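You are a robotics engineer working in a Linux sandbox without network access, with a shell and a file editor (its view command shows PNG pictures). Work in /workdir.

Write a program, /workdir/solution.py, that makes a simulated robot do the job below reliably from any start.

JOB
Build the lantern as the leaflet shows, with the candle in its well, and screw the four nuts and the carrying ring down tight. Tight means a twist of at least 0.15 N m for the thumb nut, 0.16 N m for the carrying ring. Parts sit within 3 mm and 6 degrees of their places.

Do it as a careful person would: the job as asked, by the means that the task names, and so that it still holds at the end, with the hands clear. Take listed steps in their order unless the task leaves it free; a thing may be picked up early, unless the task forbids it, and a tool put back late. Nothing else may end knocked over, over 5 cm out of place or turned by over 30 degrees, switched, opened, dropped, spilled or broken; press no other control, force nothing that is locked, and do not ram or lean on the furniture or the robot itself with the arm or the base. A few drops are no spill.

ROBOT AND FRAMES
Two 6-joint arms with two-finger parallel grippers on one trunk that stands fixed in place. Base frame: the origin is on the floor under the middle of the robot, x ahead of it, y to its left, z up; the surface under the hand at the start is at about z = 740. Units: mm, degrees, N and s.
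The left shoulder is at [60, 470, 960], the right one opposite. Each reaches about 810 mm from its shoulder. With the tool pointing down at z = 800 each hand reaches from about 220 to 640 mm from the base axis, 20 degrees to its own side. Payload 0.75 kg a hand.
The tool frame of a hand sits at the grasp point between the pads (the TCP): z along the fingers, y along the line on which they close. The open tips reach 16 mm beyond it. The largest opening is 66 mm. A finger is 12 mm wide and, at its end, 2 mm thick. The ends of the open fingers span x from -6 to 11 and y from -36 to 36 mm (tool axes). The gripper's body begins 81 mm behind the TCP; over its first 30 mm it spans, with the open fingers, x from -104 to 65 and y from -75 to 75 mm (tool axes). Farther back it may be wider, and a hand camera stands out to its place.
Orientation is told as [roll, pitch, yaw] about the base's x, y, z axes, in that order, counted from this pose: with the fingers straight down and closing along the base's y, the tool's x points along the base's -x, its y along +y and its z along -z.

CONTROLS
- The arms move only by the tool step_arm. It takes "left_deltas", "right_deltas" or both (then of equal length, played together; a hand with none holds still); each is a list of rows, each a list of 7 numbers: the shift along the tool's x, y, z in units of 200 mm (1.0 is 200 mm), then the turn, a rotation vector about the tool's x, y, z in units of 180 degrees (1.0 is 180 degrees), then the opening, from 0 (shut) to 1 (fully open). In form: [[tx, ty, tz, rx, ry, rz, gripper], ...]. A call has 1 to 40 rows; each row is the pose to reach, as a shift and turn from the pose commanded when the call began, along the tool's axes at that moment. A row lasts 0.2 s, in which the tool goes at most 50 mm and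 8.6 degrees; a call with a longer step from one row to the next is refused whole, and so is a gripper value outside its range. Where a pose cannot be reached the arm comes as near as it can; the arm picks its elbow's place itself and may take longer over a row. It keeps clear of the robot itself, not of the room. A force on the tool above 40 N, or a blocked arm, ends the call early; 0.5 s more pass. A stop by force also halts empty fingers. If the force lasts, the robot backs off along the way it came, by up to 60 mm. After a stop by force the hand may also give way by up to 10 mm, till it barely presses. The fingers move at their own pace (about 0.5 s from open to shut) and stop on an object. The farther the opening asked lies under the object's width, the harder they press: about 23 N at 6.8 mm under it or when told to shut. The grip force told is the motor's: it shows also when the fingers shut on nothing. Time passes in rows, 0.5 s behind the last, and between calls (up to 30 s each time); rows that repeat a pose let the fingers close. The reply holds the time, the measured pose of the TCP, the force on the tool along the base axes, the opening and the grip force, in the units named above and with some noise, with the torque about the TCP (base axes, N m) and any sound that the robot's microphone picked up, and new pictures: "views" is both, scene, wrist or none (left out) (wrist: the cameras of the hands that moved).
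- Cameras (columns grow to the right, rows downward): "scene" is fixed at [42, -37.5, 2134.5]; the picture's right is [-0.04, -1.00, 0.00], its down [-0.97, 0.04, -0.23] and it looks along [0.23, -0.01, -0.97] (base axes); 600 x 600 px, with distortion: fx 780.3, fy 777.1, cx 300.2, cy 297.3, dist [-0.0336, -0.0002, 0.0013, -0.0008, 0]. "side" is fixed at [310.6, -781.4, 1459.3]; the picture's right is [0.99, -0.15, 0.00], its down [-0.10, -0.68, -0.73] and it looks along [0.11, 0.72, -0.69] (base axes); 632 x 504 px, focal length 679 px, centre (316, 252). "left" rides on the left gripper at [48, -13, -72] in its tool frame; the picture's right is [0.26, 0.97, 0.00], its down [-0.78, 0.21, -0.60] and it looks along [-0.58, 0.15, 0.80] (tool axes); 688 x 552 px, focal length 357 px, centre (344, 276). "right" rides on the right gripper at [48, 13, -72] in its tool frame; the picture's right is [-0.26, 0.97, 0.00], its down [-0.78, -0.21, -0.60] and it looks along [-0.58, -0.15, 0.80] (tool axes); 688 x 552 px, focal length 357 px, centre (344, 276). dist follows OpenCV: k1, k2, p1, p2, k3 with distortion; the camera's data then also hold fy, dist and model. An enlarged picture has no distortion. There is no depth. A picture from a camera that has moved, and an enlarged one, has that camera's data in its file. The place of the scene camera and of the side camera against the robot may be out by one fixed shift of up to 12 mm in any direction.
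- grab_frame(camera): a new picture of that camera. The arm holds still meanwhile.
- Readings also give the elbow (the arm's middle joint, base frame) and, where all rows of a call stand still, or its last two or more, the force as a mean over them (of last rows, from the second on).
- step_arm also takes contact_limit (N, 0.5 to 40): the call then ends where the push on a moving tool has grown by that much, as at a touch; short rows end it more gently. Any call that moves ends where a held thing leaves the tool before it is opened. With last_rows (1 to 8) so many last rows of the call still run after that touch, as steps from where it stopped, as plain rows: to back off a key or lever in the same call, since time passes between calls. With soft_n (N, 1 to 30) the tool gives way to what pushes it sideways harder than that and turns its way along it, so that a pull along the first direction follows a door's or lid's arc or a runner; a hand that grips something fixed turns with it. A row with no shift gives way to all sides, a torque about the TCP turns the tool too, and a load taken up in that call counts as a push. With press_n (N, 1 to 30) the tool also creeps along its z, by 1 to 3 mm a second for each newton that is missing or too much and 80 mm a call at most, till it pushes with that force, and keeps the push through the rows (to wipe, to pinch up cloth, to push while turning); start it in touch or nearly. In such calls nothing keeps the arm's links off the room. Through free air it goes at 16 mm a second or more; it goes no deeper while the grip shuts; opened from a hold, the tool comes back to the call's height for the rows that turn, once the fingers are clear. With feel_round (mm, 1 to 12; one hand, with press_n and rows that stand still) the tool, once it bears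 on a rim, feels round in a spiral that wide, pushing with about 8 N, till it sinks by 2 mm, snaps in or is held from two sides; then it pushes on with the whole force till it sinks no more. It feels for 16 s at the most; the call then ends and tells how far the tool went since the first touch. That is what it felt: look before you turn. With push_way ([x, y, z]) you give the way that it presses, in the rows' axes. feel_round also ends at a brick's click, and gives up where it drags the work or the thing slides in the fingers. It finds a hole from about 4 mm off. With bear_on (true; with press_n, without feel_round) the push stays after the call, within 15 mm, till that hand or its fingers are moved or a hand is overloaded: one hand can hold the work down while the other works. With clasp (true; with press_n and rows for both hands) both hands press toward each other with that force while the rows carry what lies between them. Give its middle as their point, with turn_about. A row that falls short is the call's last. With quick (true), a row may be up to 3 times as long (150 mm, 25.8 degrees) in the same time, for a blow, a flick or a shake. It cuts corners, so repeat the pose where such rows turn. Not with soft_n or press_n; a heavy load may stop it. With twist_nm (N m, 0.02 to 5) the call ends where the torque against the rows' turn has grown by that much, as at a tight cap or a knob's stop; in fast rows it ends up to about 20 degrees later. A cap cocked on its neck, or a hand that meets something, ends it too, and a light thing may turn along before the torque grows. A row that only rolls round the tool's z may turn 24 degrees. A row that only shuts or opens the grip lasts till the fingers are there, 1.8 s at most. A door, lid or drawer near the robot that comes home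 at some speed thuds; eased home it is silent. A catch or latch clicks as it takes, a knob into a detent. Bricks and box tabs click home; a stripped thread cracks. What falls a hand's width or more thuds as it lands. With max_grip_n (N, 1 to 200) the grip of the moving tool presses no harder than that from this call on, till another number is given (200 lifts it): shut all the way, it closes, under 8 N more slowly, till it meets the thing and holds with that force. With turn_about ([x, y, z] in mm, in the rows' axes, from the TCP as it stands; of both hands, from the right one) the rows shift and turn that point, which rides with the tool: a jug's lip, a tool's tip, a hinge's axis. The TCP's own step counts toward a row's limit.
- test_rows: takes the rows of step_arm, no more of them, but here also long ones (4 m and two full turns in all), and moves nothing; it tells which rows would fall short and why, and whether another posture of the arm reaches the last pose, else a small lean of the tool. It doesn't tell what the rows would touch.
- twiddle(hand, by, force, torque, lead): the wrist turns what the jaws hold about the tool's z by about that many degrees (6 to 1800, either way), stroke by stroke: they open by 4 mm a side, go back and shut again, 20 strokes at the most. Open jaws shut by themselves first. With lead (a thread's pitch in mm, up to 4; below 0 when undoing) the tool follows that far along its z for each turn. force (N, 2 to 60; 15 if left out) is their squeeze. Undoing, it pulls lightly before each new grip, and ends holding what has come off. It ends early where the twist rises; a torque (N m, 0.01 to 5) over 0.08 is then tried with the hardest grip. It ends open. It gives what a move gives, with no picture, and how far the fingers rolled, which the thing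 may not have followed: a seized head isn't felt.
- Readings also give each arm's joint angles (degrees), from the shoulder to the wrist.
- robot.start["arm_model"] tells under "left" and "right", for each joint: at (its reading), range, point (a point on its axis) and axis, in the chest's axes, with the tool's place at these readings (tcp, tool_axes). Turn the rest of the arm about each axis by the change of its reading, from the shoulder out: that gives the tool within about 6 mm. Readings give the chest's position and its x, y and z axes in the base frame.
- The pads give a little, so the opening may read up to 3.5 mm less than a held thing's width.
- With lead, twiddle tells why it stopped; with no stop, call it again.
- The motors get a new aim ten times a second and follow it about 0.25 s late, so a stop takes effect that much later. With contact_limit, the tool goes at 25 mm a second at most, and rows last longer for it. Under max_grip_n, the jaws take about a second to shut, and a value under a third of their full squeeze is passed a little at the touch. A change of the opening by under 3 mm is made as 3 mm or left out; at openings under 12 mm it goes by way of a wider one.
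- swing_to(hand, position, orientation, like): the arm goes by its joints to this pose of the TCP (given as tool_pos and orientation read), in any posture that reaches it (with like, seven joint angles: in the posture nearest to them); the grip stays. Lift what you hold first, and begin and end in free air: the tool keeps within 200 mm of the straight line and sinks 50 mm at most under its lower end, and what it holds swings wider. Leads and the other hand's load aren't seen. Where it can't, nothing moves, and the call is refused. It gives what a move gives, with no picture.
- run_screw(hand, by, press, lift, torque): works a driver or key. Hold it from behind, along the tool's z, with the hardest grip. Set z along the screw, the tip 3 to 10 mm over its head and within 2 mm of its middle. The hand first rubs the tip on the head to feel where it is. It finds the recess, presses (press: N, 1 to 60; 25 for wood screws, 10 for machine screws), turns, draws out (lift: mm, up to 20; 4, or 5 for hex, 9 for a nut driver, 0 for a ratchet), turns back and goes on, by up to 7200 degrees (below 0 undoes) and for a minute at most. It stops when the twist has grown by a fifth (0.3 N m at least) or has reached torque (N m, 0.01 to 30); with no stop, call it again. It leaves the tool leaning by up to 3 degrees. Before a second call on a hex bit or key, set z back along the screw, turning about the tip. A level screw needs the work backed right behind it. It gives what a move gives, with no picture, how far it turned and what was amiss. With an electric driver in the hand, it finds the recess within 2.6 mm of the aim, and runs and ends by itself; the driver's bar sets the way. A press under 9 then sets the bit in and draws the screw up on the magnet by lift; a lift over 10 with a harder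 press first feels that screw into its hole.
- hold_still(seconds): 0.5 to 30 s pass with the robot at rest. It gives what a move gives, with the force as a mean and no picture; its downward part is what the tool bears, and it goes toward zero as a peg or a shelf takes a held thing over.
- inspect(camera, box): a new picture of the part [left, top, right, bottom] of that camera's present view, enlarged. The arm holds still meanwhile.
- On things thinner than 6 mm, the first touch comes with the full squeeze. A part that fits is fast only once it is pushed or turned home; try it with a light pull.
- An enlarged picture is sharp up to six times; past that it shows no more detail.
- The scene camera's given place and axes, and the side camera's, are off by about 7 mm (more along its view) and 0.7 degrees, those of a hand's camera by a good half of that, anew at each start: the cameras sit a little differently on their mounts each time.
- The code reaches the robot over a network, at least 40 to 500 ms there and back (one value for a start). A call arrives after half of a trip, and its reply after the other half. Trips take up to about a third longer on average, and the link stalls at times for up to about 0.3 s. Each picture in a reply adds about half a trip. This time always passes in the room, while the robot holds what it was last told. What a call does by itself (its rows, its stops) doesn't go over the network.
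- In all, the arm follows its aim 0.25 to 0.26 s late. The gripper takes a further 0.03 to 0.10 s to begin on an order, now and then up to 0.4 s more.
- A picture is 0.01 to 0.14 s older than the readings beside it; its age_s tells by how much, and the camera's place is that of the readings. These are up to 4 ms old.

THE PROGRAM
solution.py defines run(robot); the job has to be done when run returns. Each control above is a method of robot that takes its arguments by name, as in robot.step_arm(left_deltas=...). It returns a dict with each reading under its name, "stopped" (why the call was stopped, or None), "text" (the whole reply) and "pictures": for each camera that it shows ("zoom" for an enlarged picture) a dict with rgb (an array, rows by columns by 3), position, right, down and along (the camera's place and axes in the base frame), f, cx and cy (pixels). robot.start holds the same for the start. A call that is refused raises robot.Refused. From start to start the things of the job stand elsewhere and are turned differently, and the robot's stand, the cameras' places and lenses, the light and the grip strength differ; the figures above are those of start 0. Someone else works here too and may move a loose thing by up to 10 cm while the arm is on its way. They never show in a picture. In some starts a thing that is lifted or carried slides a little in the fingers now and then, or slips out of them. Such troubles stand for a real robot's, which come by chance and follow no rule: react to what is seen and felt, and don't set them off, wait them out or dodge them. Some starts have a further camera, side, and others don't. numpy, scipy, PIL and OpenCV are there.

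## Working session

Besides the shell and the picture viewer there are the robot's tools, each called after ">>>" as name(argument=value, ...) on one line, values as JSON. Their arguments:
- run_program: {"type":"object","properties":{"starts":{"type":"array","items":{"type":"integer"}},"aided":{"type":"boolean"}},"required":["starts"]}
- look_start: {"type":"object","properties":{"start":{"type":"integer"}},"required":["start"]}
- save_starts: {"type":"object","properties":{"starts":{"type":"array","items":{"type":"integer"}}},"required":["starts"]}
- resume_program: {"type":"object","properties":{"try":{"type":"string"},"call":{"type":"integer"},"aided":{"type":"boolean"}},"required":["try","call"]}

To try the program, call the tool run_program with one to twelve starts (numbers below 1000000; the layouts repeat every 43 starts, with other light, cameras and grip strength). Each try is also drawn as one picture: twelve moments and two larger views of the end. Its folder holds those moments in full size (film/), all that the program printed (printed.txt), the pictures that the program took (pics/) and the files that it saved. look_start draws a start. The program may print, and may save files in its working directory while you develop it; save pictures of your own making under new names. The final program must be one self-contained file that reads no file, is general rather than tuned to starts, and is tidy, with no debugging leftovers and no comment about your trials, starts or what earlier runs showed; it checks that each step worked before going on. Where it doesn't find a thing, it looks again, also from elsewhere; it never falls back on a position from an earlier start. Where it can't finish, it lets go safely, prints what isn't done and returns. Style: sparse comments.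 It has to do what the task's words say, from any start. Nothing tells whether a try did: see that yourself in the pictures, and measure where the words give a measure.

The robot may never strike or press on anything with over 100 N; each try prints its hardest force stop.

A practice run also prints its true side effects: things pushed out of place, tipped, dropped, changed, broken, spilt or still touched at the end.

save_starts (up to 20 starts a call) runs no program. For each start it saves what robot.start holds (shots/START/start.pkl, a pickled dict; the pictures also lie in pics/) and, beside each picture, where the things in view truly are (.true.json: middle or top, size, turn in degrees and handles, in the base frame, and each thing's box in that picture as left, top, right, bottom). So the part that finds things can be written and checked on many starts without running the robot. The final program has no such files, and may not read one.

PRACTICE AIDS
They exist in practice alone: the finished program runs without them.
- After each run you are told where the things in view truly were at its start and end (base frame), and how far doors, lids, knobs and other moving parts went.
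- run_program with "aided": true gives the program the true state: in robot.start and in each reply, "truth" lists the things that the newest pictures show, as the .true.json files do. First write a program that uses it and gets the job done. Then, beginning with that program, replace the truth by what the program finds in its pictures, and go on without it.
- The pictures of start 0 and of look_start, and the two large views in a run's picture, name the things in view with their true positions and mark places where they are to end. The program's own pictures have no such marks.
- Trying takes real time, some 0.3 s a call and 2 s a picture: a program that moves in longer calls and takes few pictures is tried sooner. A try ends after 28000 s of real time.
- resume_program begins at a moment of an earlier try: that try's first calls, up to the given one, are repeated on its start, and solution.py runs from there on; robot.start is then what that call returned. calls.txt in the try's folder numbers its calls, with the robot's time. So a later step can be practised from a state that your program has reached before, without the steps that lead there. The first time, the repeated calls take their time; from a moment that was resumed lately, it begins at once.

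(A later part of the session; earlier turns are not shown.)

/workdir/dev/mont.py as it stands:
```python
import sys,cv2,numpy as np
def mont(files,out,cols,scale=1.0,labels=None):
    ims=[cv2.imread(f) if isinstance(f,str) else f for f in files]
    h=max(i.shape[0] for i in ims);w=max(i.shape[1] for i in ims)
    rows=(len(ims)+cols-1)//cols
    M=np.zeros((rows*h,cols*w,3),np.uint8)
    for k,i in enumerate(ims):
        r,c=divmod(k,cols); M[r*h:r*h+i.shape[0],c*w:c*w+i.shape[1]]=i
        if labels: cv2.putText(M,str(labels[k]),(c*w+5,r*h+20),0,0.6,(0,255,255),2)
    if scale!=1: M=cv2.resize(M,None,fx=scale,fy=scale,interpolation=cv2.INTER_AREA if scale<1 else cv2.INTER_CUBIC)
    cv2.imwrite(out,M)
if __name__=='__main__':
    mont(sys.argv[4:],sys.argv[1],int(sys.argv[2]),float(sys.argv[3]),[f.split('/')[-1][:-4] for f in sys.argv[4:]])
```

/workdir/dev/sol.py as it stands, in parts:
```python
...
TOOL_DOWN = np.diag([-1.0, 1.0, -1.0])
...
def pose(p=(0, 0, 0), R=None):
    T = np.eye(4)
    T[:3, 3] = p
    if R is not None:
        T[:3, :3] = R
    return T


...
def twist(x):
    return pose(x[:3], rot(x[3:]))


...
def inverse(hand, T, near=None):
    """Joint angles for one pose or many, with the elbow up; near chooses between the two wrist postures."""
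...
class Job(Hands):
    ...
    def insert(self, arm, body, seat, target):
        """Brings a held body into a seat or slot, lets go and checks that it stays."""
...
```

View /workdir/view/a.png

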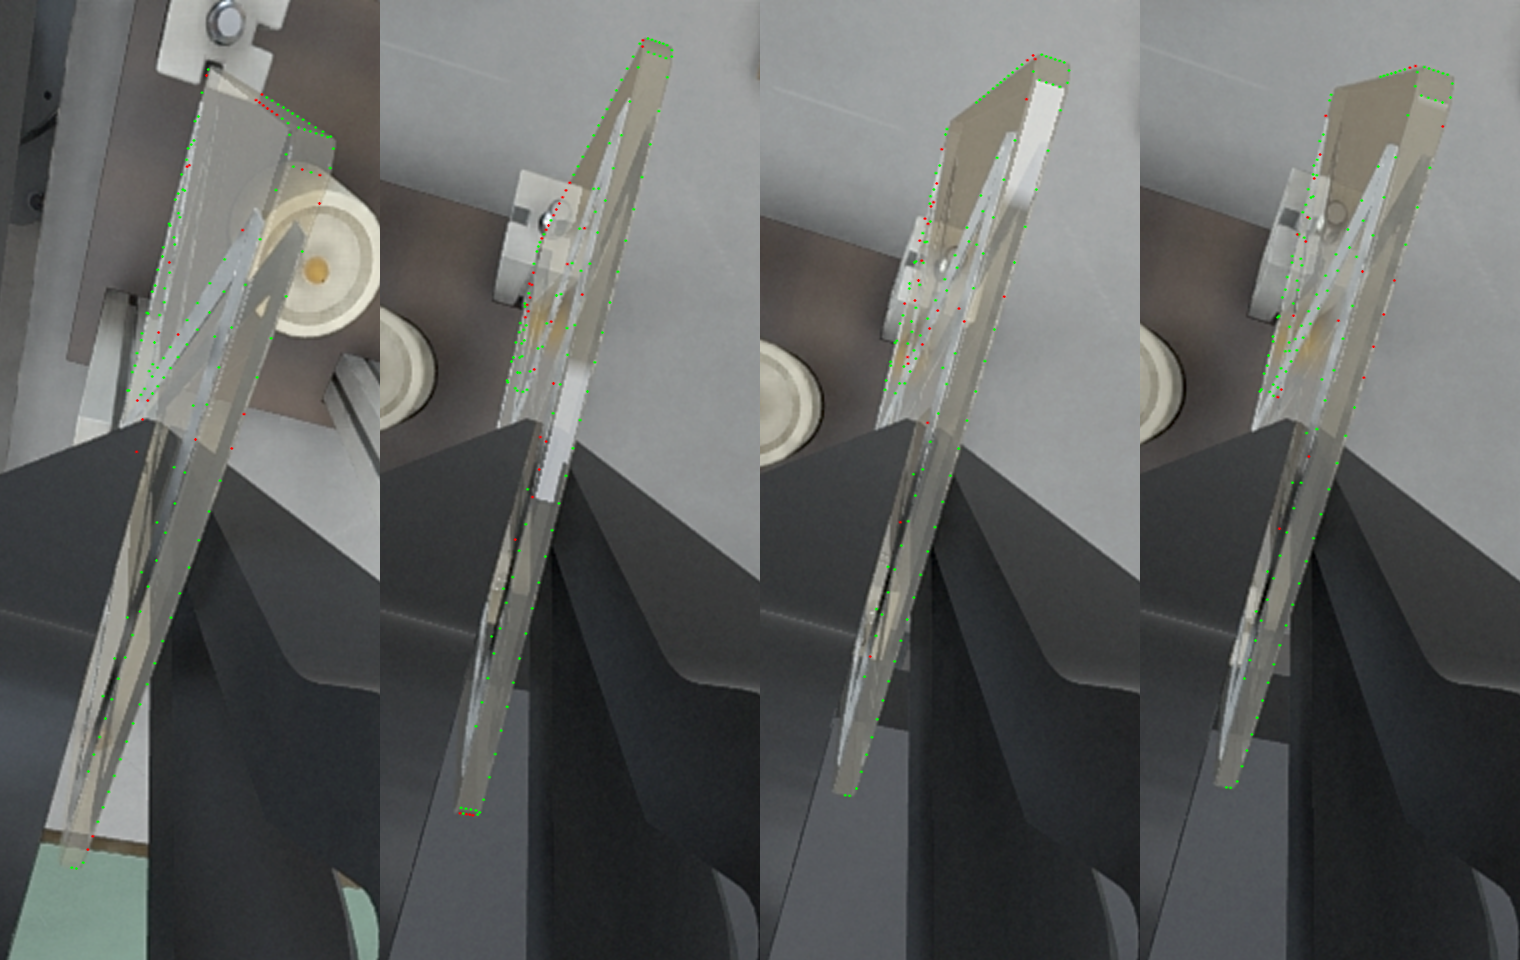

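```bash
cd /workdir; sed -i "s/o=f\"LOOK {/o=f\"LOOK v{D.robot.n} {/" dev/hj.py; cat > dev/mv <<'E'
#!/bin/bash
# mv RUN cols scale n... : montage of the first overlay at or after each call number
r=/workdir/runs/$1; c=$2; s=$3; shift 3; f=()
for n in "$@"; do for k in $(seq $n $((n+30))); do p=$(printf "$r/v%04d.jpg" $k); [ -f $p ] && { f+=($p); break; }; done; done
python3 /workdir/dev/mont.py /workdir/view/a.png $c $s "${f[@]}"
E
chmod +x dev/mv; dev/mv 025_start0 3 0.75 831 837 844 889 923 929
```

```text
(no output)
```

View /workdir/view/a.png

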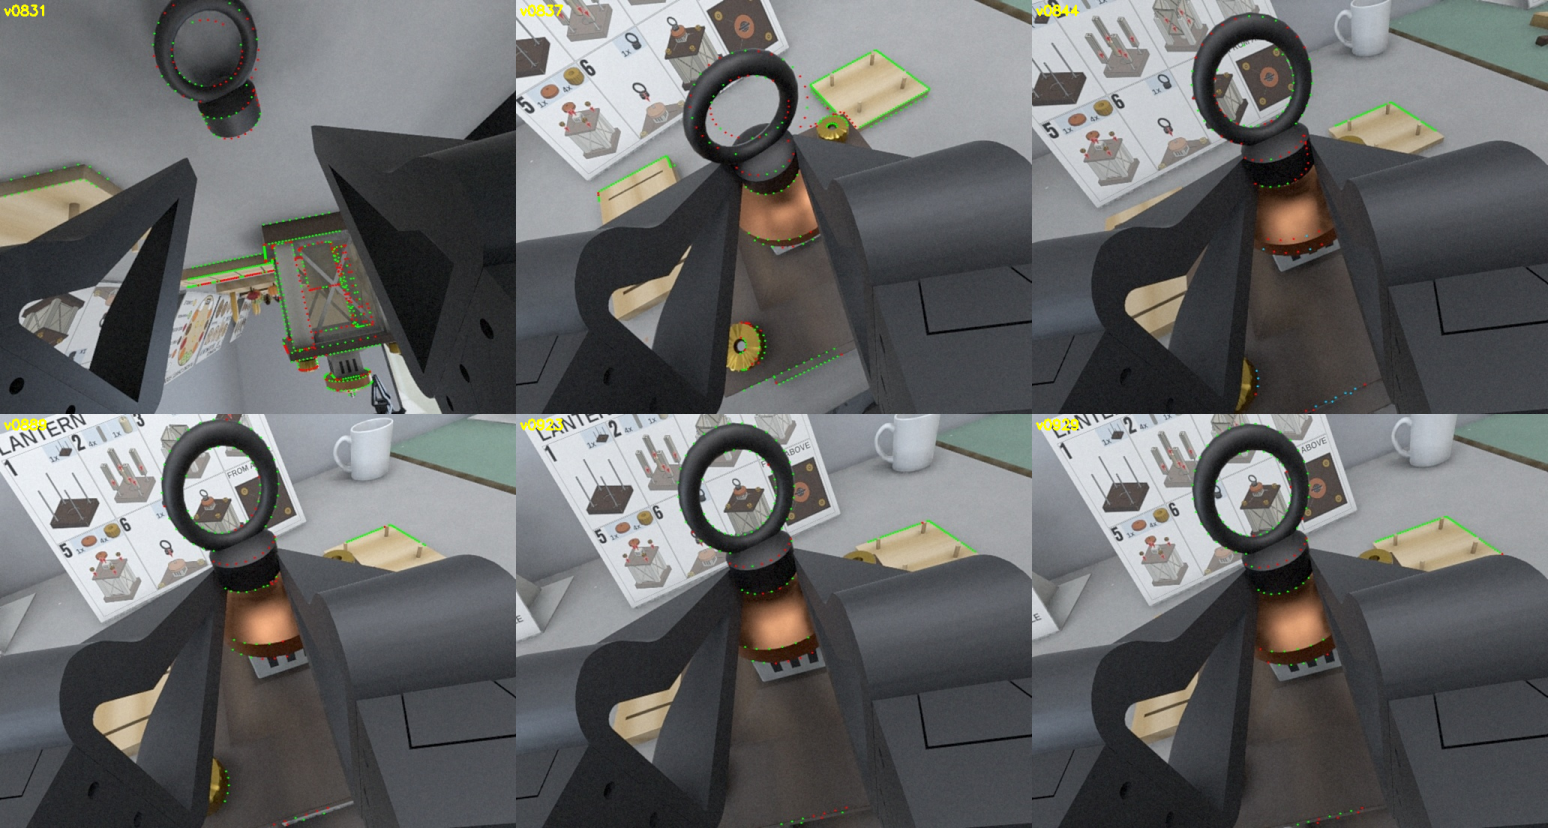

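```bash
cd /workdir; ls runs/025_start4 | grep -v '^v0\|^ck' ; tail -4 runs/025_start4/calls.txt | cut -c1-400; ls runs/025_start4/pics | tail -3; python3 - <<'E'
import sys; sys.path.insert(0,'/workdir/dev')
from h import *
def q(h,p,o,near=None):
    T=pose(p,Rotation.from_euler('xyz',o,degrees=True).as_matrix()@TOOL_DOWN); return T,inverse(h,T,near)
T,a=q('left',[577.9,-2.8,773.0],[5.5,39.3,155.6]); print(a)
print(inverse('left',T@twist(np.array([-23.0, 42.6, -246.4, -65.8, 26.6, 143.8]))))
T,a=q('left',[408.9,51.4,955.1],[-27.9,11.9,-19.3]); print(a)
print(inverse('left',T@twist(np.array([-158.5, 173.8, -145.7, -68.1, -24.5, 21.4]))))
print()
T,a=q('right',[324.9, -311.6, 798.9],[-7.8, -28.1, 32.2]); print(a)
print(inverse('right',T@twist(np.array([-17.2, 1.3, 16.1, 3.7, -7.4, -62.2]))))
E
W=200 dev/lg 025_start0 1178 1185 -s | head -12;  W=200 dev/lg 025_start15 990 1004 -s | head -30
```

```text
calls.txt
film
film.png
log.txt
pics
printed.txt
solution.py
702 1513.4 s step_arm
703 1514.8 s step_arm
704 1516.3 s step_arm
705 1524.2 s step_arm
756_left.png
760_left.json
760_left.png
[  44.45   64.35   46.94  -14.41   30.45 -151.99]
[39.33 40.22 54.86 30.41 86.5  21.28]
[39.58 39.86 54.73 30.2  86.53 21.08]
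[ 36.26  63.69  11.31 -40.25  91.03  -8.14]

[  37.5     7.54  149.42 -112.52   11.13  117.66]
[  36.64   12.83  149.65 -151.01   20.32   92.85]
#1178  R 16r [-9.9,0.9,0.7,0.2,-0.5,-0.6,0] -> t2009.0 [274.3,4.4,951.9] [-18.2,86.7,152.3] F[0.1,-0.3,4.5] M[-0.01,-0.06,0.15] gap 21.5 g23.0
LOOK base+:0.78/18 ring:0.88/68 | miss [2.4,2.9,8.3,-0.5,-0.3,0] 
#1180  R 10r [-2.7,-0.4,-2.3,1,-0,0.1,0] -> t2012.1 [274.6,4.9,951.7] [-24.1,87,147.1] F[0.3,0.7,9.3] M[-0.08,-0.14,-0.01] gap 21.5 g23.3
LOOK base+:0.80/20 ring:0.85/68 | miss [2.7,3.2,8.6,-0.7,-0.5,-0] 
#1182  R 4r [33,-5.2,-3.1,0.6,1.6,1.9,0] -> t2014.0 [274.5,5.9,959.3] [-10.4,87.6,160.5] F[-0.5,2.3,-2] M[0.04,0.08,0.08] gap 21.5 g23.2
LOOK base+:0.84/32 ring:0.84/68 | miss [3.7,3.1,15.7,-1.3,0.2,0] 
TROUBLE the ring did not go in
> recover
> put_back right ring
> set_down right ring 
#1184  R 35r [-160.9,317.7,106.9,-71.9,-35.6,129.8,0] -> t2022.3 [324.9,-311.6,798.9] [-7.8,-28.1,32.2] F[0.7,-0.1,0.8] M[0.03,0,0.01] gap 21.5 g22.8
#1185  R 12r [-17.2,1.3,16.1,3.7,-7.4,-62.2,0] REFUSED row 2 steps farther than a row can; nothing moved
#990  R 6r [6.4,-3,6.8,0.6,0.9,-0.6,0] -> t1944.4 [388.5,-163.8,767] [-3.4,-42.7,-14.4] F[-0.4,-1.8,1.1] M[0.03,0.03,0.05] gap 0.0 g20.3
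! stopped in row 1 (right hand): the held thing left the tool; the commanded pose is now the measured one
#991  R 1r [0,0,0,0,0,0,0] -> t1945.4 [388.5,-163.8,766.8] [-3.4,-42.7,-14.5] F[-0.03,-0.66,-0.19] M[0,-0.04,0.04] gap 0.0 g20.3
#992  R 2r [0,0,0,0,0,0,20] -> t1946.8 [388.4,-163.9,766.8] [-3.4,-42.6,-14.5] F[-0.12,-0.65,-0.11] M[-0.01,-0.02,0.01] gap 20.0 g0.0
#993  R 4r [-25.2,-3.1,-27.3,0.2,-0.1,0.3,20] -> t1948.3 [387,-165.5,797.1] [-4,-42.4,-14] F[0.2,2.5,-2.3] M[0.01,0.04,0.03] gap 20.0 g0.2
LOOK board:0.98/61 ring:0.32/77! | at [392.9,-148.9,748.3] y30 
> refind right ring
LOOK board:0.95/61 ring:0.20/85! | at [392.9,-148.9,748.3] y30 
DISCOVER ring False [378,-142,748] ring:0.29/56! ring:0.36/70! ring:0.24/62!
TROUBLE the ring is not where it was
> install ring
#996  R 27r [-120.8,-559.1,-287.5,6.1,36.3,1.1,20] -> t1957.8 [126,-658.9,1116.6] [-6.3,-6.4,-19.8] F[1.7,-2,1.2] M[-0.08,-0.02,0] gap 20.0 g0.1
DISCOVER ring False [185,-70,763] ring:0.59/54! ring:0.49/85! ring:0.32/72!
DISCOVER ring True [392,-132,748] ring:0.89/97
> ferry ring
PLAN ring right cost 5.2 tilt 18/0 camz 0.00 w6 spot [0,1,44] to [349,-137,755]
#1004  R 35r [-346.9,368.8,71.1,-17.1,10.8,4.8,19] REFUSED row 8 steps farther than a row can; nothing moved
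Traceback (most recent call last):
File "/workdir/dev/hj.py",line 103,in finish
try: job.build(); print('DONE' if not job.unfinished() else 'NOT DONE '+job.unfinished()[0].kind,f't{D.robot.t:.0f}',D.tq)
~~~~~~~~~^^
File "/workdir/dev/sol.py",line 2125,in build
step()
~~~~^^
File "/workdir/dev/hj.py",line 68,in adv
tag=s.unfinished()[0].kind if s.sited else 'prep'; _adv(s); checkpoint(s,tag)
~~~~^^^
File "/workdir/dev/sol.py",line 2119,in advance
self.install(kind)
~~~~~~~~~~~~^^^^^^
```

```bash
cd /workdir; f(){ W=175 dev/lg $1 $2 $3 | sed -E 's/(board|rack|roof):[0-9.]+\/[0-9]+(!)?(\(s[0-9]+\))? //g'; }; f 025_start4 257 303; echo; f 025_start4 361 385; echo; f 025_start8 207 268
```

```text
258 LOOK pane:0.83/223 | at [419.8,202.8,802.8] y90 true [430,200,803] z746.0 y-90 t0
264 LOOK base+:0.80/548 pane:0.79/242 | miss [0.8,1.3,129.1,-0.2,-0,-0.3] true [254,33,950] z893.0 y-96 t0
264 > enter left pane pane
267 LOOK base+:0.79/509 pane:0.77/243 | miss [0.8,-1.9,115.4,0.2,0,0.1] true [258,32,936] z879.0 y-95 t0
269 LOOK base+:0.82/522 pane:0.79/244 | miss [1.4,-2.2,124.9,0.3,-0.4,0.2] true [258,33,945] z888.0 y-95 t0
274 LOOK base+:0.82/508 pane:0.80/241 | miss [0.7,1.1,113.9,0.2,0.2,-0.3] true [255,33,934] z877.0 y-96 t0
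276 LOOK base+:0.82/502 pane:0.80/239 | miss [0.8,0.5,110.7,0.3,-0.1,-0.8] true [255,33,931] z874.0 y-96 t0
278 LOOK base+:0.81/494 pane:0.79/238 | miss [0.9,0.5,106.4,0.1,-0,-1.1] true [255,33,927] z870.0 y-96 t0
278 > lower left pane pane
280 LOOK base+:0.81/233 pane:0.83/175 | miss [-1.3,-0.3,11.2,0.2,0.3,-0] true [256,31,831] z774.0 y-95 t0
282 LOOK base+:0.81/211 pane:0.83/140 | miss [-1.1,-0.5,1.1,0.1,0.4,0.2] true [256,31,821] z764.0 y-95 t0
286 LOOK base+:0.84/397 pane:0.83/165 | miss [-1.8,-0.3,3.1,0.2,0.2,-0.1] true [256,31,821] z764.0 y-95 t0
286 TROUBLE the pane does not sit in its place
286 > recover
288 > install pane
288 PLAN pane left cost 0.5 tilt 0/0 camz -0.00 w3 spot [0,0,78] to [245,34,764]
291 LOOK base+:0.89/411 pane:0.81/169 | miss [-1.8,-0.3,3,0.2,0.2,0.1] true [256,31,821] z764.0 y-95 t0
297 > lower left pane pane
298 LOOK base+:0.78/212 pane:0.79/155 | miss [2.7,-0.6,0.8,0.1,-2.1,0.6] true [256,31,821] z764.0 y-95 t0
302 LOOK base+:0.86/390 pane:0.79/160 | miss [2.6,-0.2,1.1,0.2,-1.8,0.4] true [256,31,821] z764.0 y-95 t0
302 CHECKPOINT 303 t635.4 pane
302 > install pane
302 PLAN pane left cost 1.0 tilt 0/0 camz -0.00 w3 spot [0,0,78] to [291,-20,764]

362 LOOK pane:0.85/212 | at [569.7,203.5,802.7] y90 true [580,200,803] z746.0 y-90 t0
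368 LOOK base+:0.77/423 pane:0.76/215 | miss [1.4,1.5,125.6,0.5,-1.5,-0.7] true [309,78,946] z889.0 y174 t1
368 > enter left pane pane
372 LOOK base+:0.76/399 pane:0.79/210 | miss [-0.1,0.3,109.5,0.5,0.6,0.1] true [310,77,930] z873.0 y175 t1
372 > lower left pane pane
374 LOOK base+:0.74/225 pane:0.79/174 | miss [-0.9,-0.2,8.4,0.4,0.7,-0.3] true [309,77,829] z772.0 y175 t0
376 LOOK base+:0.69/208 pane:0.87/141 | miss [-4.2,0.2,0.2,-0.1,3.4,-0.1] true [310,78,821] z764.0 y175 t0
380 LOOK base+:0.78/316 pane:0.77/163 | miss [-3.7,0,2,-0.1,3.1,0.1] true [310,78,821] z764.0 y175 t0
380 TROUBLE the pane does not sit in its place
380 > recover
382 > install pane
382 PLAN pane left cost 0.5 tilt 3/0 camz -0.00 w3 spot [0,0,78] to [300,80,764]
385 LOOK base+:0.81/344 pane:0.84/165 | miss [-4.3,0.1,3.4,-0.1,3.4,0.2] true [310,78,821] z764.0 y175 t0

208 LOOK pane:0.69/212 | at [431.1,199.6,802.6] y90 true [430,200,803] z746.0 y-90 t0
216 LOOK base+:0.82/327 pane:0.43/96! | miss [-5.3,3.1,129.3,0.3,6.5,0.9] true [299,-76,933] z872.0 y-180 t6
216 LOOK base+:0.83/320 pane:0.49/82 | at [297.5,-78.6,944] y-2 true [299,-76,933] z871.0 y-180 t7
216 > enter left pane pane
222 LOOK base+:0.94/160 pane:0.52/88 | at [325.6,-76.7,937.4] y2 true [305,-74,931] z868.0 y-177 t10
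224 LOOK base+:0.92/164 pane:0.51/88 | miss [19.3,3.5,123.3,-0.1,-7.3,2.3] true [300,-75,936] z873.0 y-177 t10
227 LOOK base+:0.89/231 pane:0.45/84 | miss [0.6,1.6,113,0.3,1.4,1] true [288,-77,932] z864.0 y-178 t21
229 LOOK base+:0.90/217 pane:0.51/78 | miss [-11.5,2.2,115.3,0.2,7.8,0.2] true [288,-76,932] z864.0 y-180 t21
231 LOOK base+:0.92/155 pane:0.32/72! | at [293.6,-79.8,940.7] y-1 true [291,-76,932] z866.0 y179 t15
231 LOOK base+:0.90/154 pane:0.51/57 | at [296,-81.8,941.6] y-1 true [291,-76,932] z866.0 y179 t15
234 LOOK base+:0.89/44 pane:0.58/48 | at [296,-79.9,950.4] y-2 true [306,-74,936] z879.0 y179 t7
239 LOOK base+:0.88/17 pane:0.64/42 | miss [0.5,-4.7,117.9,-0.6,-1.5,-2.4] true [320,-76,930] z864.0 y179 t18
242 LOOK pane:0.82/39 | miss [6.5,-2.3,123.3,-0.7,-0.4,-1.9] true [327,-73,938] z872.0 y180 t18
246 LOOK base+:0.93/15 pane:0.70/40 | miss [3.3,0.7,104,0.1,-0.5,0.8] true [322,-70,919] z854.0 y-179 t17
246 > lower left pane pane
248 ! left hand out of reach,approached as far as the arm can: row 5 (row 5: the arm would meet the robot's body; short by 9.0 mm and 0.0 degrees)
248 LOOK base+:0.93/85 pane:0.61/38 | miss [3.8,-1,61.4,-0.9,-1.2,1.3] true [320,-69,876] z812.0 y-179 t17
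250 LOOK base+:0.95/86 pane:0.68/34 | miss [-13.4,-0.2,61.3,-0.3,6.1,0.1] true [317,-69,875] z811.0 y-180 t17
250 TROUBLE the pane did not go home
250 > recover
250 > put_back left pane
253 ! left hand out of reach,approached as far as the arm can: row 16 (row 16: joint 5 at its end (1 is at the shoulder); short by 8.0 mm and 3.0 degrees)
253 LOOK pane:0.62/39 | at [486.9,192.1,895.6] y73 true [485,210,886] z823.0 y-104 t9
253 > peek left pane pane
255 LOOK | at [506.5,198.9,750] y-0 
257 LOOK | at [506.5,198.9,750] y-0 
257 TROUBLE the rack was not seen
257 > recover
257 > put_back left pane
260 ! left hand out of reach,approached as far as the arm can: row 9 (row 9: joint 2,5 at its end (1 is at the shoulder); short by 8.0 mm and 3.0 degrees)
260 LOOK pane:0.67/36 | at [490.2,189.7,880.5] y73 true [487,203,870] z809.0 y-104 t7
260 > peek left pane pane
262 LOOK | at [506.8,199.1,750] y-0 
264 ! left hand out of reach,approached as far as the arm can: row 12 (row 12: joint 2,5 at its end (1 is at the shoulder); short by 20.0 mm and 8.0 degrees)
264 > enter left pane pane
265 ! left hand out of reach,approached as far as the arm can: row 2 (row 2: joint 2,5 at its end (1 is at the shoulder); short by 12.0 mm and 4.0 degrees)
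266 ! left hand out of reach,approached as far as the arm can: row 1 (row 1: joint 2,5 at its end (1 is at the shoulder); short by 28.0 mm and 6.0 degrees)
267 ! left hand out of reach,approached as far as the arm can: row 1 (row 1: joint 5 at its end (1 is at the shoulder); short by 34.0 mm and 7.0 degrees)
268 ! left hand out of reach,approached as far as the arm can: row 3 (row 3: joint 2,5 at its end (1 is at the shoulder); short by 4.0 mm and 2.0 degrees) | stopped in row 3 (
268 TROUBLE the pane is not in the fingers
268 > recover
```

```bash
cd /workdir; f(){ W=175 dev/lg $1 $2 $3 | sed -E 's/(board|rack|roof):[0-9.]+\/[0-9]+(!)?(\(s[0-9]+\))? //g'; }; f 025_start15 243 374; echo; f 025_start32 238 310
```

```text
244 LOOK pane:0.67/212 | at [477.4,208.6,802.9] y90 true [480,200,803] z746.0 y-90 t0
250 LOOK base+:0.81/484 pane:0.80/153 | miss [-1.4,1.4,125,1.1,-0.1,-0.2] true [314,-24,944] z887.0 y177 t1
250 > enter left pane pane
254 LOOK base+:0.77/466 pane:0.80/153 | miss [-0.9,2.2,116.8,0.6,0.4,0.5] true [315,-23,936] z879.0 y178 t1
256 LOOK base+:0.81/458 pane:0.80/152 | miss [0.2,0.2,116.8,0.2,0.4,-0.6] true [316,-25,935] z878.0 y177 t1
258 LOOK base+:0.82/454 pane:0.79/148 | miss [-0.6,0.8,116.7,-0.2,0.4,-1.5] true [316,-24,935] z877.0 y176 t2
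261 LOOK base+:0.81/493 pane:0.80/151 | miss [-0.5,2.1,132.1,0.4,-0.1,-0.5] true [316,-23,950] z892.0 y177 t2
266 LOOK base+:0.81/467 pane:0.82/152 | miss [1.2,-1.5,116.2,0.8,-0.9,0.1] true [316,-27,934] z876.0 y178 t2
268 LOOK base+:0.83/496 pane:0.78/152 | miss [3.2,-3.5,129.5,0.1,-1.4,-0.1] true [317,-29,948] z889.0 y177 t2
273 LOOK base+:0.85/461 pane:0.81/149 | miss [0.3,-0.7,117.1,-0.2,0.5,-0.2] true [317,-26,935] z877.0 y177 t1
275 LOOK base+:0.80/461 pane:0.80/152 | miss [0.7,-0.5,117.1,0.2,-0.3,-0.6] true [317,-26,935] z877.0 y177 t2
277 LOOK base+:0.85/460 pane:0.78/149 | miss [-0.1,-0.8,117.1,-1,0.4,-1.4] true [317,-25,935] z877.0 y176 t2
280 LOOK base+:0.80/492 pane:0.78/151 | miss [0.2,4.8,131,0.8,-0.1,-0.2] true [316,-21,949] z891.0 y177 t2
283 LOOK base+:0.77/457 pane:0.81/153 | miss [1,-0.5,116.2,0.1,-0.8,-0.3] true [316,-26,934] z876.0 y177 t2
285 LOOK base+:0.80/459 pane:0.82/154 | miss [1.9,0.6,116.7,0.5,-0.6,-0.6] true [317,-25,935] z877.0 y177 t2
287 LOOK base+:0.75/456 pane:0.82/157 | miss [0.2,-0.9,115.3,0.3,-0.2,-0.8] true [315,-26,934] z876.0 y177 t1
289 LOOK base+:0.77/497 pane:0.84/153 | miss [-1,-2.1,132,-0.7,0.1,-1.4] true [315,-27,950] z893.0 y176 t1
294 LOOK base+:0.79/461 pane:0.80/152 | miss [1.2,-0.2,116.8,0.3,0,0.3] true [317,-26,935] z877.0 y178 t1
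296 LOOK base+:0.76/457 pane:0.77/151 | miss [0.9,0.1,116.7,0.2,-0.2,-0.9] true [317,-25,935] z876.0 y177 t2
298 LOOK base+:0.79/461 pane:0.78/151 | miss [0.7,-0.1,116.7,0.1,-0.3,-1] true [316,-25,934] z876.0 y177 t2
301 LOOK base+:0.80/489 pane:0.79/151 | miss [0.3,2.3,130.6,0.4,0.1,-1.1] true [317,-23,948] z890.0 y177 t2
304 LOOK base+:0.75/467 pane:0.77/152 | miss [3.5,-3.7,116.1,-0.3,-1.5,-0.3] true [318,-29,934] z875.0 y177 t3
306 LOOK base+:0.79/482 pane:0.78/152 | miss [4.9,-4,129.3,-0.1,-1.6,-0] true [319,-29,947] z888.0 y178 t3
311 LOOK base+:0.82/448 pane:0.81/152 | miss [-1.1,1.1,111.4,0.9,-0.4,0] true [314,-25,930] z872.0 y178 t1
313 LOOK base+:0.79/430 pane:0.82/148 | miss [-2.7,0.9,104.9,0.1,1,-0.8] true [314,-24,923] z866.0 y177 t0
313 > lower left pane pane
315 LOOK base+:0.73/233 pane:0.78/127 | miss [-0.8,-0.1,13.2,0.6,0.3,0.2] true [315,-26,832] z774.0 y178 t1
317 LOOK base+:0.74/220 pane:0.76/119 | miss [1.4,-0.5,1.9,-0.3,-0.7,0.2] true [316,-25,821] z764.0 y178 t0
319 LOOK base+:0.76/217 pane:0.79/120 | miss [1.8,0.4,2.4,0.1,-0.7,0] true [315,-25,821] z764.0 y177 t1
321 LOOK base+:0.79/211 pane:0.80/119 | miss [0.4,0.7,2.6,-0.1,-0,0.2] true [315,-24,821] z764.0 y177 t1
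323 LOOK base+:0.79/214 pane:0.73/122 | miss [1.9,0.3,2.6,0.2,-1.1,0.1] true [315,-25,821] z764.0 y177 t1
325 LOOK base+:0.81/204 pane:0.83/134 | miss [1.7,0.6,2.3,0.2,-0.5,0.4] true [315,-25,822] z764.0 y177 t1
327 LOOK base+:0.78/201 pane:0.80/128 | miss [1.4,0.5,2,-0.1,0,0.1] true [314,-24,821] z764.0 y177 t1
329 LOOK base+:0.85/208 pane:0.80/126 | miss [0.8,0.6,1.8,-0.1,0.1,0.1] true [314,-24,821] z764.0 y177 t1
331 LOOK base+:0.85/210 pane:0.79/127 | miss [0.9,0.8,1.5,-0,-0.4,0.2] true [314,-24,821] z764.0 y178 t0
333 LOOK base+:0.86/204 pane:0.77/124 | miss [0.4,0.4,1.8,0,0.4,-0.1] true [314,-24,821] z764.0 y177 t1
335 LOOK base+:0.74/205 pane:0.81/125 | miss [4.6,-0.1,1.1,0.2,-2.9,0.7] true [314,-25,821] z764.0 y177 t0
339 LOOK base+:0.80/351 pane:0.72/176 | miss [4,1.1,2,0.2,-1.9,0.6] true [314,-24,821] z764.0 y178 t0
339 TROUBLE the pane does not sit in its place
339 > recover
341 > install pane
341 PLAN pane right cost 0.6 tilt 2/0 camz 0.00 w3 spot [0,0,78] to [313,-18,764]
344 LOOK base+:0.81/370 pane:0.78/181 | miss [2.5,1.1,3.2,0.1,-1.9,0.1] true [314,-24,821] z764.0 y178 t0
348 > lower right pane pane
349 LOOK base+:0.73/232 pane:0.83/128 | miss [-2.7,0.7,2.2,-0.2,1.3,-0.3] true [314,-24,821] z764.0 y178 t1
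351 LOOK base+:0.76/234 pane:0.81/113 | miss [-2.2,0.8,1.6,-0.1,0.5,-0.3] true [314,-24,821] z764.0 y178 t0
353 LOOK base+:0.75/230 pane:0.79/111 | miss [-1.9,0.9,1.2,-0.1,0.6,-0.2] true [314,-24,821] z764.0 y178 t0
357 LOOK base+:0.85/386 pane:0.75/167 | miss [-1.7,0.9,3.3,-1.8,1.6,0.5] true [314,-24,821] z764.0 y178 t0
357 TROUBLE the pane does not sit in its place
357 > recover
359 > install pane
359 PLAN pane right cost 0.5 tilt 2/0 camz -0.00 w3 spot [0,0,78] to [313,-18,764]
362 LOOK base+:0.83/355 pane:0.65/170 | miss [-1.6,0.9,3.2,-1.8,1.6,0.3] true [314,-24,821] z764.0 y178 t0
366 > lower right pane pane
367 LOOK base+:0.76/233(s18) pane:0.79/116 | miss [-1.9,-0.4,1.8,-0.8,0.8,-0.3] true [315,-22,821] z764.0 y178 t1
369 LOOK base+:0.68/230 pane:0.83/118 | miss [-1,0.4,1.5,0.5,0.5,0] true [316,-22,821] z764.0 y178 t1
373 LOOK base+:0.82/370 pane:0.80/163 | miss [-1,0.7,2.4,-1.6,1.4,-0.6] true [316,-22,821] z764.0 y178 t0
373 CHECKPOINT 374 t707.8 pane
373 > install pane
373 PLAN pane left cost 1.0 tilt 0/0 camz -0.00 w3 spot [0,0,78] to [317,85,764]

239 LOOK base+:1.00/30 pane:0.81/211 | at [382.6,149.6,802.6] y90 true [380,150,803] z746.0 y-90 t0
247 LOOK base+:0.88/309 pane:0.72/119 | miss [-3.4,-2.7,129.9,-0.1,1.4,-0.2] true [287,-79,950] z893.0 y-179 t0
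247 > enter left pane pane
251 LOOK base+:0.81/280 pane:0.81/117 | miss [4.7,2.7,113.9,0.5,0.1,0.8] true [293,-74,935] z876.0 y-178 t2
253 LOOK base+:0.80/282 pane:0.81/109 | miss [-9.5,-1.1,117,-1.7,8,-1.7] true [292,-73,934] z876.0 y-179 t3
255 LOOK base+:0.85/193 pane:0.75/106 | miss [-1.1,1.1,115.4,0.4,1,-1.6] true [294,-74,934] z870.0 y-179 t11
258 LOOK base+:0.86/139 pane:0.79/105 | miss [-0.7,3.2,131.1,0.3,1,-1.2] true [296,-71,950] z886.0 y-179 t11
263 LOOK base+:0.80/158 pane:0.77/98 | miss [2.8,0.7,111.8,0.4,-0,0.7] true [298,-74,931] z866.0 y-177 t13
265 LOOK base+:0.85/157 pane:0.75/106 | miss [2.2,0.6,111.1,0.1,-0.8,-1.2] true [298,-74,930] z865.0 y-178 t14
267 LOOK base+:0.86/112 pane:0.76/98 | miss [2.8,2.7,128.6,0.2,-0.3,-1.1] true [299,-72,947] z882.0 y-178 t14
270 LOOK base+:0.82/158 pane:0.76/106 | miss [2.7,-0.5,110.9,0.9,-1.1,0.1] true [298,-76,930] z864.0 y-177 t14
272 LOOK base+:0.85/162 pane:0.78/101 | miss [2.7,-0.7,110.8,0.4,-0.4,-0.7] true [298,-75,930] z865.0 y-178 t14
274 LOOK base+:0.91/106 pane:0.81/97 | miss [5.9,-1.2,131,-0.2,-0.3,-0.7] true [301,-75,950] z885.0 y-178 t13
279 LOOK base+:0.87/257 pane:0.74/100 | miss [4.7,-4.4,116.6,-0.6,-12.3,-1.9] true [290,-78,937] z867.0 y-179 t26
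282 LOOK base+:0.87/231 pane:0.81/86 | miss [-14.6,-0.6,120.7,-1,2,-2.8] true [294,-72,943] z874.0 y-179 t25
287 LOOK base+:0.82/174 pane:0.83/86 | miss [-0,-2.7,110.2,0.4,0.6,0.2] true [306,-74,933] z863.0 y-177 t27
289 LOOK base+:0.84/182 pane:0.84/96 | miss [-1.7,-3.8,107.7,-1.2,0.4,-1.5] true [305,-73,930] z860.0 y-178 t27
291 LOOK base+:0.80/118 pane:0.91/98 | miss [0.4,-6.6,136.6,-2,0.1,-1.6] true [306,-75,959] z889.0 y-178 t27
294 LOOK base+:0.81/171 pane:0.86/95 | miss [11,0.8,108,1.1,-6.8,-0.2] true [305,-72,931] z860.0 y-178 t28
296 LOOK base+:0.79/273 pane:0.84/93 | miss [0.2,2.7,101.3,0.5,0.1,-0.4] true [301,-69,923] z855.0 y-178 t21
296 > lower left pane pane
298 LOOK base+:0.74/245(s21) pane:0.87/97 | miss [9.3,4.4,15.6,-1.5,-0.5,3.4] true [310,-67,837] z768.0 y-175 t22
298 TROUBLE the pane did not go home
298 > recover
298 > put_back left pane
301 LOOK pane:0.88/101 | at [384.2,152.4,835.2] y90 true [378,159,834] z766.0 y-89 t20
301 > enter left pane pane
306 LOOK pane:0.82/106 | at [386.5,149.9,826.6] y89 true [379,158,825] z759.0 y-90 t16
306 LOOK pane:0.84/103 | at [386.7,148.9,827.2] y89 true [379,158,825] z760.0 y-90 t16
```

```bash
cd /workdir; f(){ W=165 dev/lg $1 $2 $3 | sed -E 's/(board|rack|roof):[0-9.]+\/[0-9]+(!)?(\(s[0-9]+\))? //g'; }; f 025_start3 201 250; echo ...; f 025_start3 560 606 | tail -22; echo; f 025_start3 1091 1119; echo; f 025_start27 615 642; dev/mv 025_start3 3 0.75 204 222 232 590 1104 1116
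```

```text
203 LOOK base+:0.54/153! candle:0.10/84! | at [563.7,305.2,778] y-0 true [622,232,778] z740.0 y136 t0
203 > refind left candle
203 LOOK base+:0.56/153 candle:0.17/88!(s16) | at [563.6,305.4,778] y-0 true [622,232,778] z740.0 y136 t0
203 DISCOVER candle True [618,229,778] candle:0.86/42
203 TROUBLE the candle is not where it was
203 > install candle
203 PLAN candle left cost 7.4 tilt 22/22 camz 0.37 w44 spot [0,0,51] to [275,-36,759]
206 LOOK candle:1.00/56 | at [617.7,231.3,778] y-0 true [622,232,778] z740.0 y136 t0
213 LOOK base+:0.93/272 candle:1.00/54 | miss [-0.1,8.3,15,2.2,-1.3,0] true [284,-30,812] z773.0 y91 t2
213 > enter left candle candle
218 LOOK base+:0.92/246 candle:0.96/54 | miss [0.4,-0.6,10.8,-0.2,-0.4,0] true [280,-38,807] z769.0 y91 t1
220 LOOK base+:0.89/265 candle:1.00/54 | miss [-0.1,-1.8,16.2,-0.4,-0,-0] true [279,-38,813] z774.0 y91 t1
224 LOOK base+:0.90/247 candle:0.98/54 | miss [-0.2,-1,10.5,-0.1,-0.2,-0] true [279,-39,807] z769.0 y90 t1
226 LOOK base+:0.89/257 candle:0.98/54 | miss [-0.8,-0.4,14.1,-0.1,0.4,-0] true [280,-38,811] z772.0 y91 t1
231 LOOK base+:0.91/254 candle:1.00/54 | miss [0,-1.2,11,-0.4,-0.8,0] true [280,-41,808] z769.0 y91 t1
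233 LOOK base+:0.92/246 candle:1.00/54 | miss [-0.1,-1.8,10.7,0,-0.5,-0] true [280,-43,807] z769.0 y90 t0
235 LOOK base+:0.90/264 candle:0.96/54 | miss [-0.5,-2.8,16.1,-0.1,-0.4,0] true [279,-43,813] z774.0 y90 t1
240 LOOK base+:0.87/253 candle:1.00/54 | miss [-2.3,-1.7,9.6,-0.2,0.1,0] true [279,-41,806] z768.0 y89 t1
242 LOOK base+:0.88/275 candle:0.98/54 | miss [-6,-1.9,14.9,-0.4,0.8,0] true [277,-39,811] z773.0 y90 t2
247 LOOK base+:0.86/257 candle:0.98/54 | miss [-5.4,-0.6,8.1,0,0.7,0] true [278,-39,805] z766.0 y89 t1
249 LOOK base+:0.89/277 candle:1.00/54 | miss [-9.6,0.5,12.4,0.3,1.8,-0] true [276,-36,809] z770.0 y89 t2
...
572 LOOK base+:0.88/247 candle:0.94/54 | miss [1.7,-0.8,1.9,-0.1,-0.5,0] true [287,-54,799] z761.0 y87 t0
574 LOOK base+:0.86/244 candle:0.96/55 | miss [-0.2,-1.3,2.1,-0.3,-0.1,0] true [286,-53,799] z761.0 y87 t0
576 LOOK base+:0.87/244 candle:0.94/54 | miss [0.4,-1,2,-0.2,-0.2,-0] true [287,-53,799] z761.0 y87 t0
578 LOOK base+:0.84/244 candle:0.94/54 | miss [0.7,-0.8,1.8,-0.1,-0.2,0] true [287,-53,799] z761.0 y87 t0
580 LOOK base+:0.88/247 candle:0.93/54 | miss [1.3,-1.1,2.1,-0.2,-0.4,0] true [287,-54,799] z761.0 y87 t0
582 LOOK base+:0.86/237 candle:0.98/54 | miss [-0,-0.6,1.7,0,0.1,0] true [287,-53,799] z760.0 y88 t1
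584 LOOK base+:0.87/243 candle:0.94/54 | miss [0.9,-1,2.1,-0.1,-0.1,0] true [287,-54,799] z761.0 y88 t0
586 LOOK base+:0.89/244 candle:0.96/54 | miss [1.3,-1,2.2,-0.2,-0.2,0] true [287,-54,799] z761.0 y88 t0
588 LOOK base+:0.90/246 candle:0.96/54 | miss [1.5,-0.7,2,0,-0.4,0] true [287,-54,799] z761.0 y87 t0
590 LOOK base+:0.89/245 candle:0.94/54 | miss [1.1,-0.9,2.1,-0.1,-0.4,0] true [287,-54,799] z761.0 y87 t0
592 LOOK base+:0.88/245 candle:0.96/54 | miss [0.8,-0.7,2.2,-0,-0.3,-0] true [287,-53,799] z761.0 y87 t0
594 LOOK base+:0.88/244 candle:0.94/54 | miss [0.2,-0.6,1.9,0.1,-0.4,0] true [287,-53,799] z761.0 y87 t0
596 LOOK base+:0.89/243 candle:0.93/54 | miss [-0.2,-0.2,2.3,-0.1,-0.1,-0] true [287,-52,799] z761.0 y87 t0
596 TROUBLE the candle did not go home
596 > recover
600 LOOK base+:0.85/422 candle:1.00/56 | miss [-0,-0.2,0.3,-0.1,-0.5,-0] true [287,-52,797] z759.0 y87 t0
602 > install candle
602 PLAN candle right cost 3.9 tilt 0/0 camz -0.00 w44 spot [0,0,42] to [283,-53,759]
605 LOOK base+:0.82/371 candle:0.99/76 | miss [-0.3,-0.5,0.2,-0.3,-0.3,0] true [287,-52,797] z759.0 y87 t0
605 CHECKPOINT 606 t1016.0 candle
605 > install pane
605 PLAN pane right cost 11.3 tilt 39/39 camz 0.63 w3 spot [0,0,102] to [283,-103,764]

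1091 CHECKPOINT 1091 t2006.5 nut
1091 > install ring
1091 PLAN ring right cost 11.4 tilt 39/65 camz 0.91 w24 spot [0,0,6] to [284,-80,943]
1093 LOOK ring:0.49/69 | at [405.8,-314.6,747.9] y-148 
1099 LOOK base+:0.80/46 ring:0.40/65! | miss [0.7,2.5,15.9,0.2,-0.5,-0] 
1099 LOOK base+:0.80/45 ring:0.61/71(s25) | miss [3.4,2.2,15.2,-2,-2.5,0] 
1099 > enter right ring ring
1104 LOOK base+:0.68/66 ring:0.74/69 | miss [0.7,-0.2,7.3,-0.3,-0.6,0] 
1106 LOOK base+:0.74/61 ring:0.70/67 | miss [0.6,-0.1,7.5,-0.4,0.1,0] 
1108 LOOK base+:0.92/38 ring:0.70/69 | miss [-0.4,-0.3,21.8,-1.2,-0.1,-0] 
1113 LOOK base+:0.71/69 ring:0.49/69(s17) | miss [1,-2.7,5,0.9,-2.2,-0] 
1117 LOOK base+:0.80/137 ring:0.77/75!(s48) | miss [1,-3.6,4.8,0.9,-2.2,0] 
1117 > refind right ring
1117 LOOK base+:0.77/137 ring:0.83/75 | miss [-0.6,-0.2,5,0.2,-0.2,0] 
1117 CHECKPOINT 1119 t2054.9 ring
1117 > screw ring
1117 Traceback (most recent call last):
1117 File "/workdir/dev/hj.py",line 103,in finish
1117 try: job.build(); print('DONE' if not job.unfinished() else 'NOT DONE '+job.unfinished()[0].kind,f't{D.robot.t:.0f}',D.tq)
1117 ~~~~~~~~~^^
1117 File "/workdir/dev/sol.py",line 2125,in build
1117 step()
1117 ~~~~^^
1117 File "/workdir/dev/hj.py",line 68,in adv
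1117 tag=s.unfinished()[0].kind if s.sited else 'prep'; _adv(s); checkpoint(s,tag)
1117 ~~~~^^^
1117 File "/workdir/dev/sol.py",line 2117,in advance
1117 self.screw(started[0])
1117 ~~~~~~~~~~^^^^^^^^^^^^
1117 File "/workdir/dev/hj.py",line 37,in g
1117 try: return f(s,*a,**k)
1117 ~^^^^^^^^^^
1117 File "/workdir/dev/sol.py",line 2037,in screw
1117 self.approach(arm,body,self.stroke_start(arm,seat,clear))
1117 ~~~~~~~~~~~~~~~~~^^^^^^^^^^^^^^^^^^
1117 File "/workdir/dev/sol.py",line 2027,in stroke_start
1117 askew = wrap(yaw_of(arm.pose_at(q) @ TOOL_DOWN) - yaw_of(body.T) - 68,180) + 68
1117 ~~~~~~~~~~~~~~~^~~~~~~~~~~
1117 ValueError: matmul: Input operand 1 has a mismatch in its core dimension 0,with gufunc signature (n?,k),(k,m?)->(n?,m?) (size 3 is different from 4)
1117 
1117 CAL left [-0.54 -0.17 -0.34  2.1   2.38 -4.96] wrist [ 1.07 -0.38 -0.69  0.1   0.15  0.06] cam [-0.37 -0.99  9.01  0.22  0.01  0.09]
1117 CAL right [-0.09  0.59 -0.15  0.17  2.31 -1.62] wrist [ 0.13 -0.3  -0.27  0.06  0.11 -0.02] cam [-1.37  1.95  3.26  0.19  0.04 -0.02]

615 CHECKPOINT 615 t1107.1 nut
615 > install ring
615 PLAN ring right cost 14.6 tilt 14/90 camz 1.00 w24 spot [0,0,6] to [306,-0,943]
617 LOOK ring:0.88/84 | at [324.8,-234.5,747.9] y-36 
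623 LOOK base+:0.88/26 ring:0.81/74 | miss [1,1.8,14.4,-0.7,-0.2,0] 
623 > enter right ring ring
626 LOOK base+:0.85/13! ring:0.82/72 | miss [0.1,0.5,6.4,-1.1,-0.2,0] 
628 LOOK base+:0.83/30 ring:0.75/72 | miss [0.7,0.2,16.7,-1.6,-0.5,-0] 
631 LOOK ring:0.44/70! | miss [-0.4,0.4,5.6,0.3,0.3,0] 
631 LOOK ring:0.70/70(s26) | miss [-0.9,-2,5.1,0.3,0.3,0] 
636 LOOK base+:0.80/108 ring:0.83/81 | miss [0,0.2,6.1,-0.4,-0.1,0] 
636 TROUBLE the ring does not sit in its place
636 > recover
638 > install ring
638 PLAN ring left cost 1.7 tilt 0/0 camz -0.00 w24 spot [0,0,7] to [305,0,943]
641 LOOK base+:0.72/295 ring:0.91/70 | miss [-0.1,-0.2,5.8,-0.1,-0.3,-0] 
641 CHECKPOINT 642 t1158.3 ring
641 > screw ring
641 Traceback (most recent call last):
641 File "/workdir/dev/hj.py",line 103,in finish
641 try: job.build(); print('DONE' if not job.unfinished() else 'NOT DONE '+job.unfinished()[0].kind,f't{D.robot.t:.0f}',D.tq)
641 ~~~~~~~~~^^
641 File "/workdir/dev/sol.py",line 2125,in build
641 step()
641 ~~~~^^
641 File "/workdir/dev/hj.py",line 68,in adv
641 tag=s.unfinished()[0].kind if s.sited else 'prep'; _adv(s); checkpoint(s,tag)
641 ~~~~^^^
641 File "/workdir/dev/sol.py",line 2117,in advance
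641 self.screw(started[0])
641 ~~~~~~~~~~^^^^^^^^^^^^
641 File "/workdir/dev/hj.py",line 37,in g
641 try: return f(s,*a,**k)
641 ~^^^^^^^^^^
641 File "/workdir/dev/sol.py",line 2037,in screw
641 self.approach(arm,body,self.stroke_start(arm,seat,clear))
641 ~~~~~~~~~~~~~~~~~^^^^^^^^^^^^^^^^^^
641 File "/workdir/dev/sol.py",line 2027,in stroke_start
641 askew = wrap(yaw_of(arm.pose_at(q) @ TOOL_DOWN) - yaw_of(body.T) - 68,180) + 68
641 ~~~~~~~~~~~~~~~^~~~~~~~~~~
641 ValueError: matmul: Input operand 1 has a mismatch in its core dimension 0,with gufunc signature (n?,k),(k,m?)->(n?,m?) (size 3 is different from 4)
641 
641 CAL left [-0.44  0.08  0.29 -1.24  2.78  1.12] wrist [ 0.6  -0.08 -1.3  -0.14 -0.1   0.  ] cam [-0.42 -6.64  4.9   0.08 -0.15  0.41]
641 CAL right [ 0.76  0.12 -0.04 -0.49 -3.56  2.61] wrist [ 1.62  0.65 -0.7   0.05 -0.02  0.02] cam [-1.78 -0.32 -5.05  0.11 -0.05  0.28]
```

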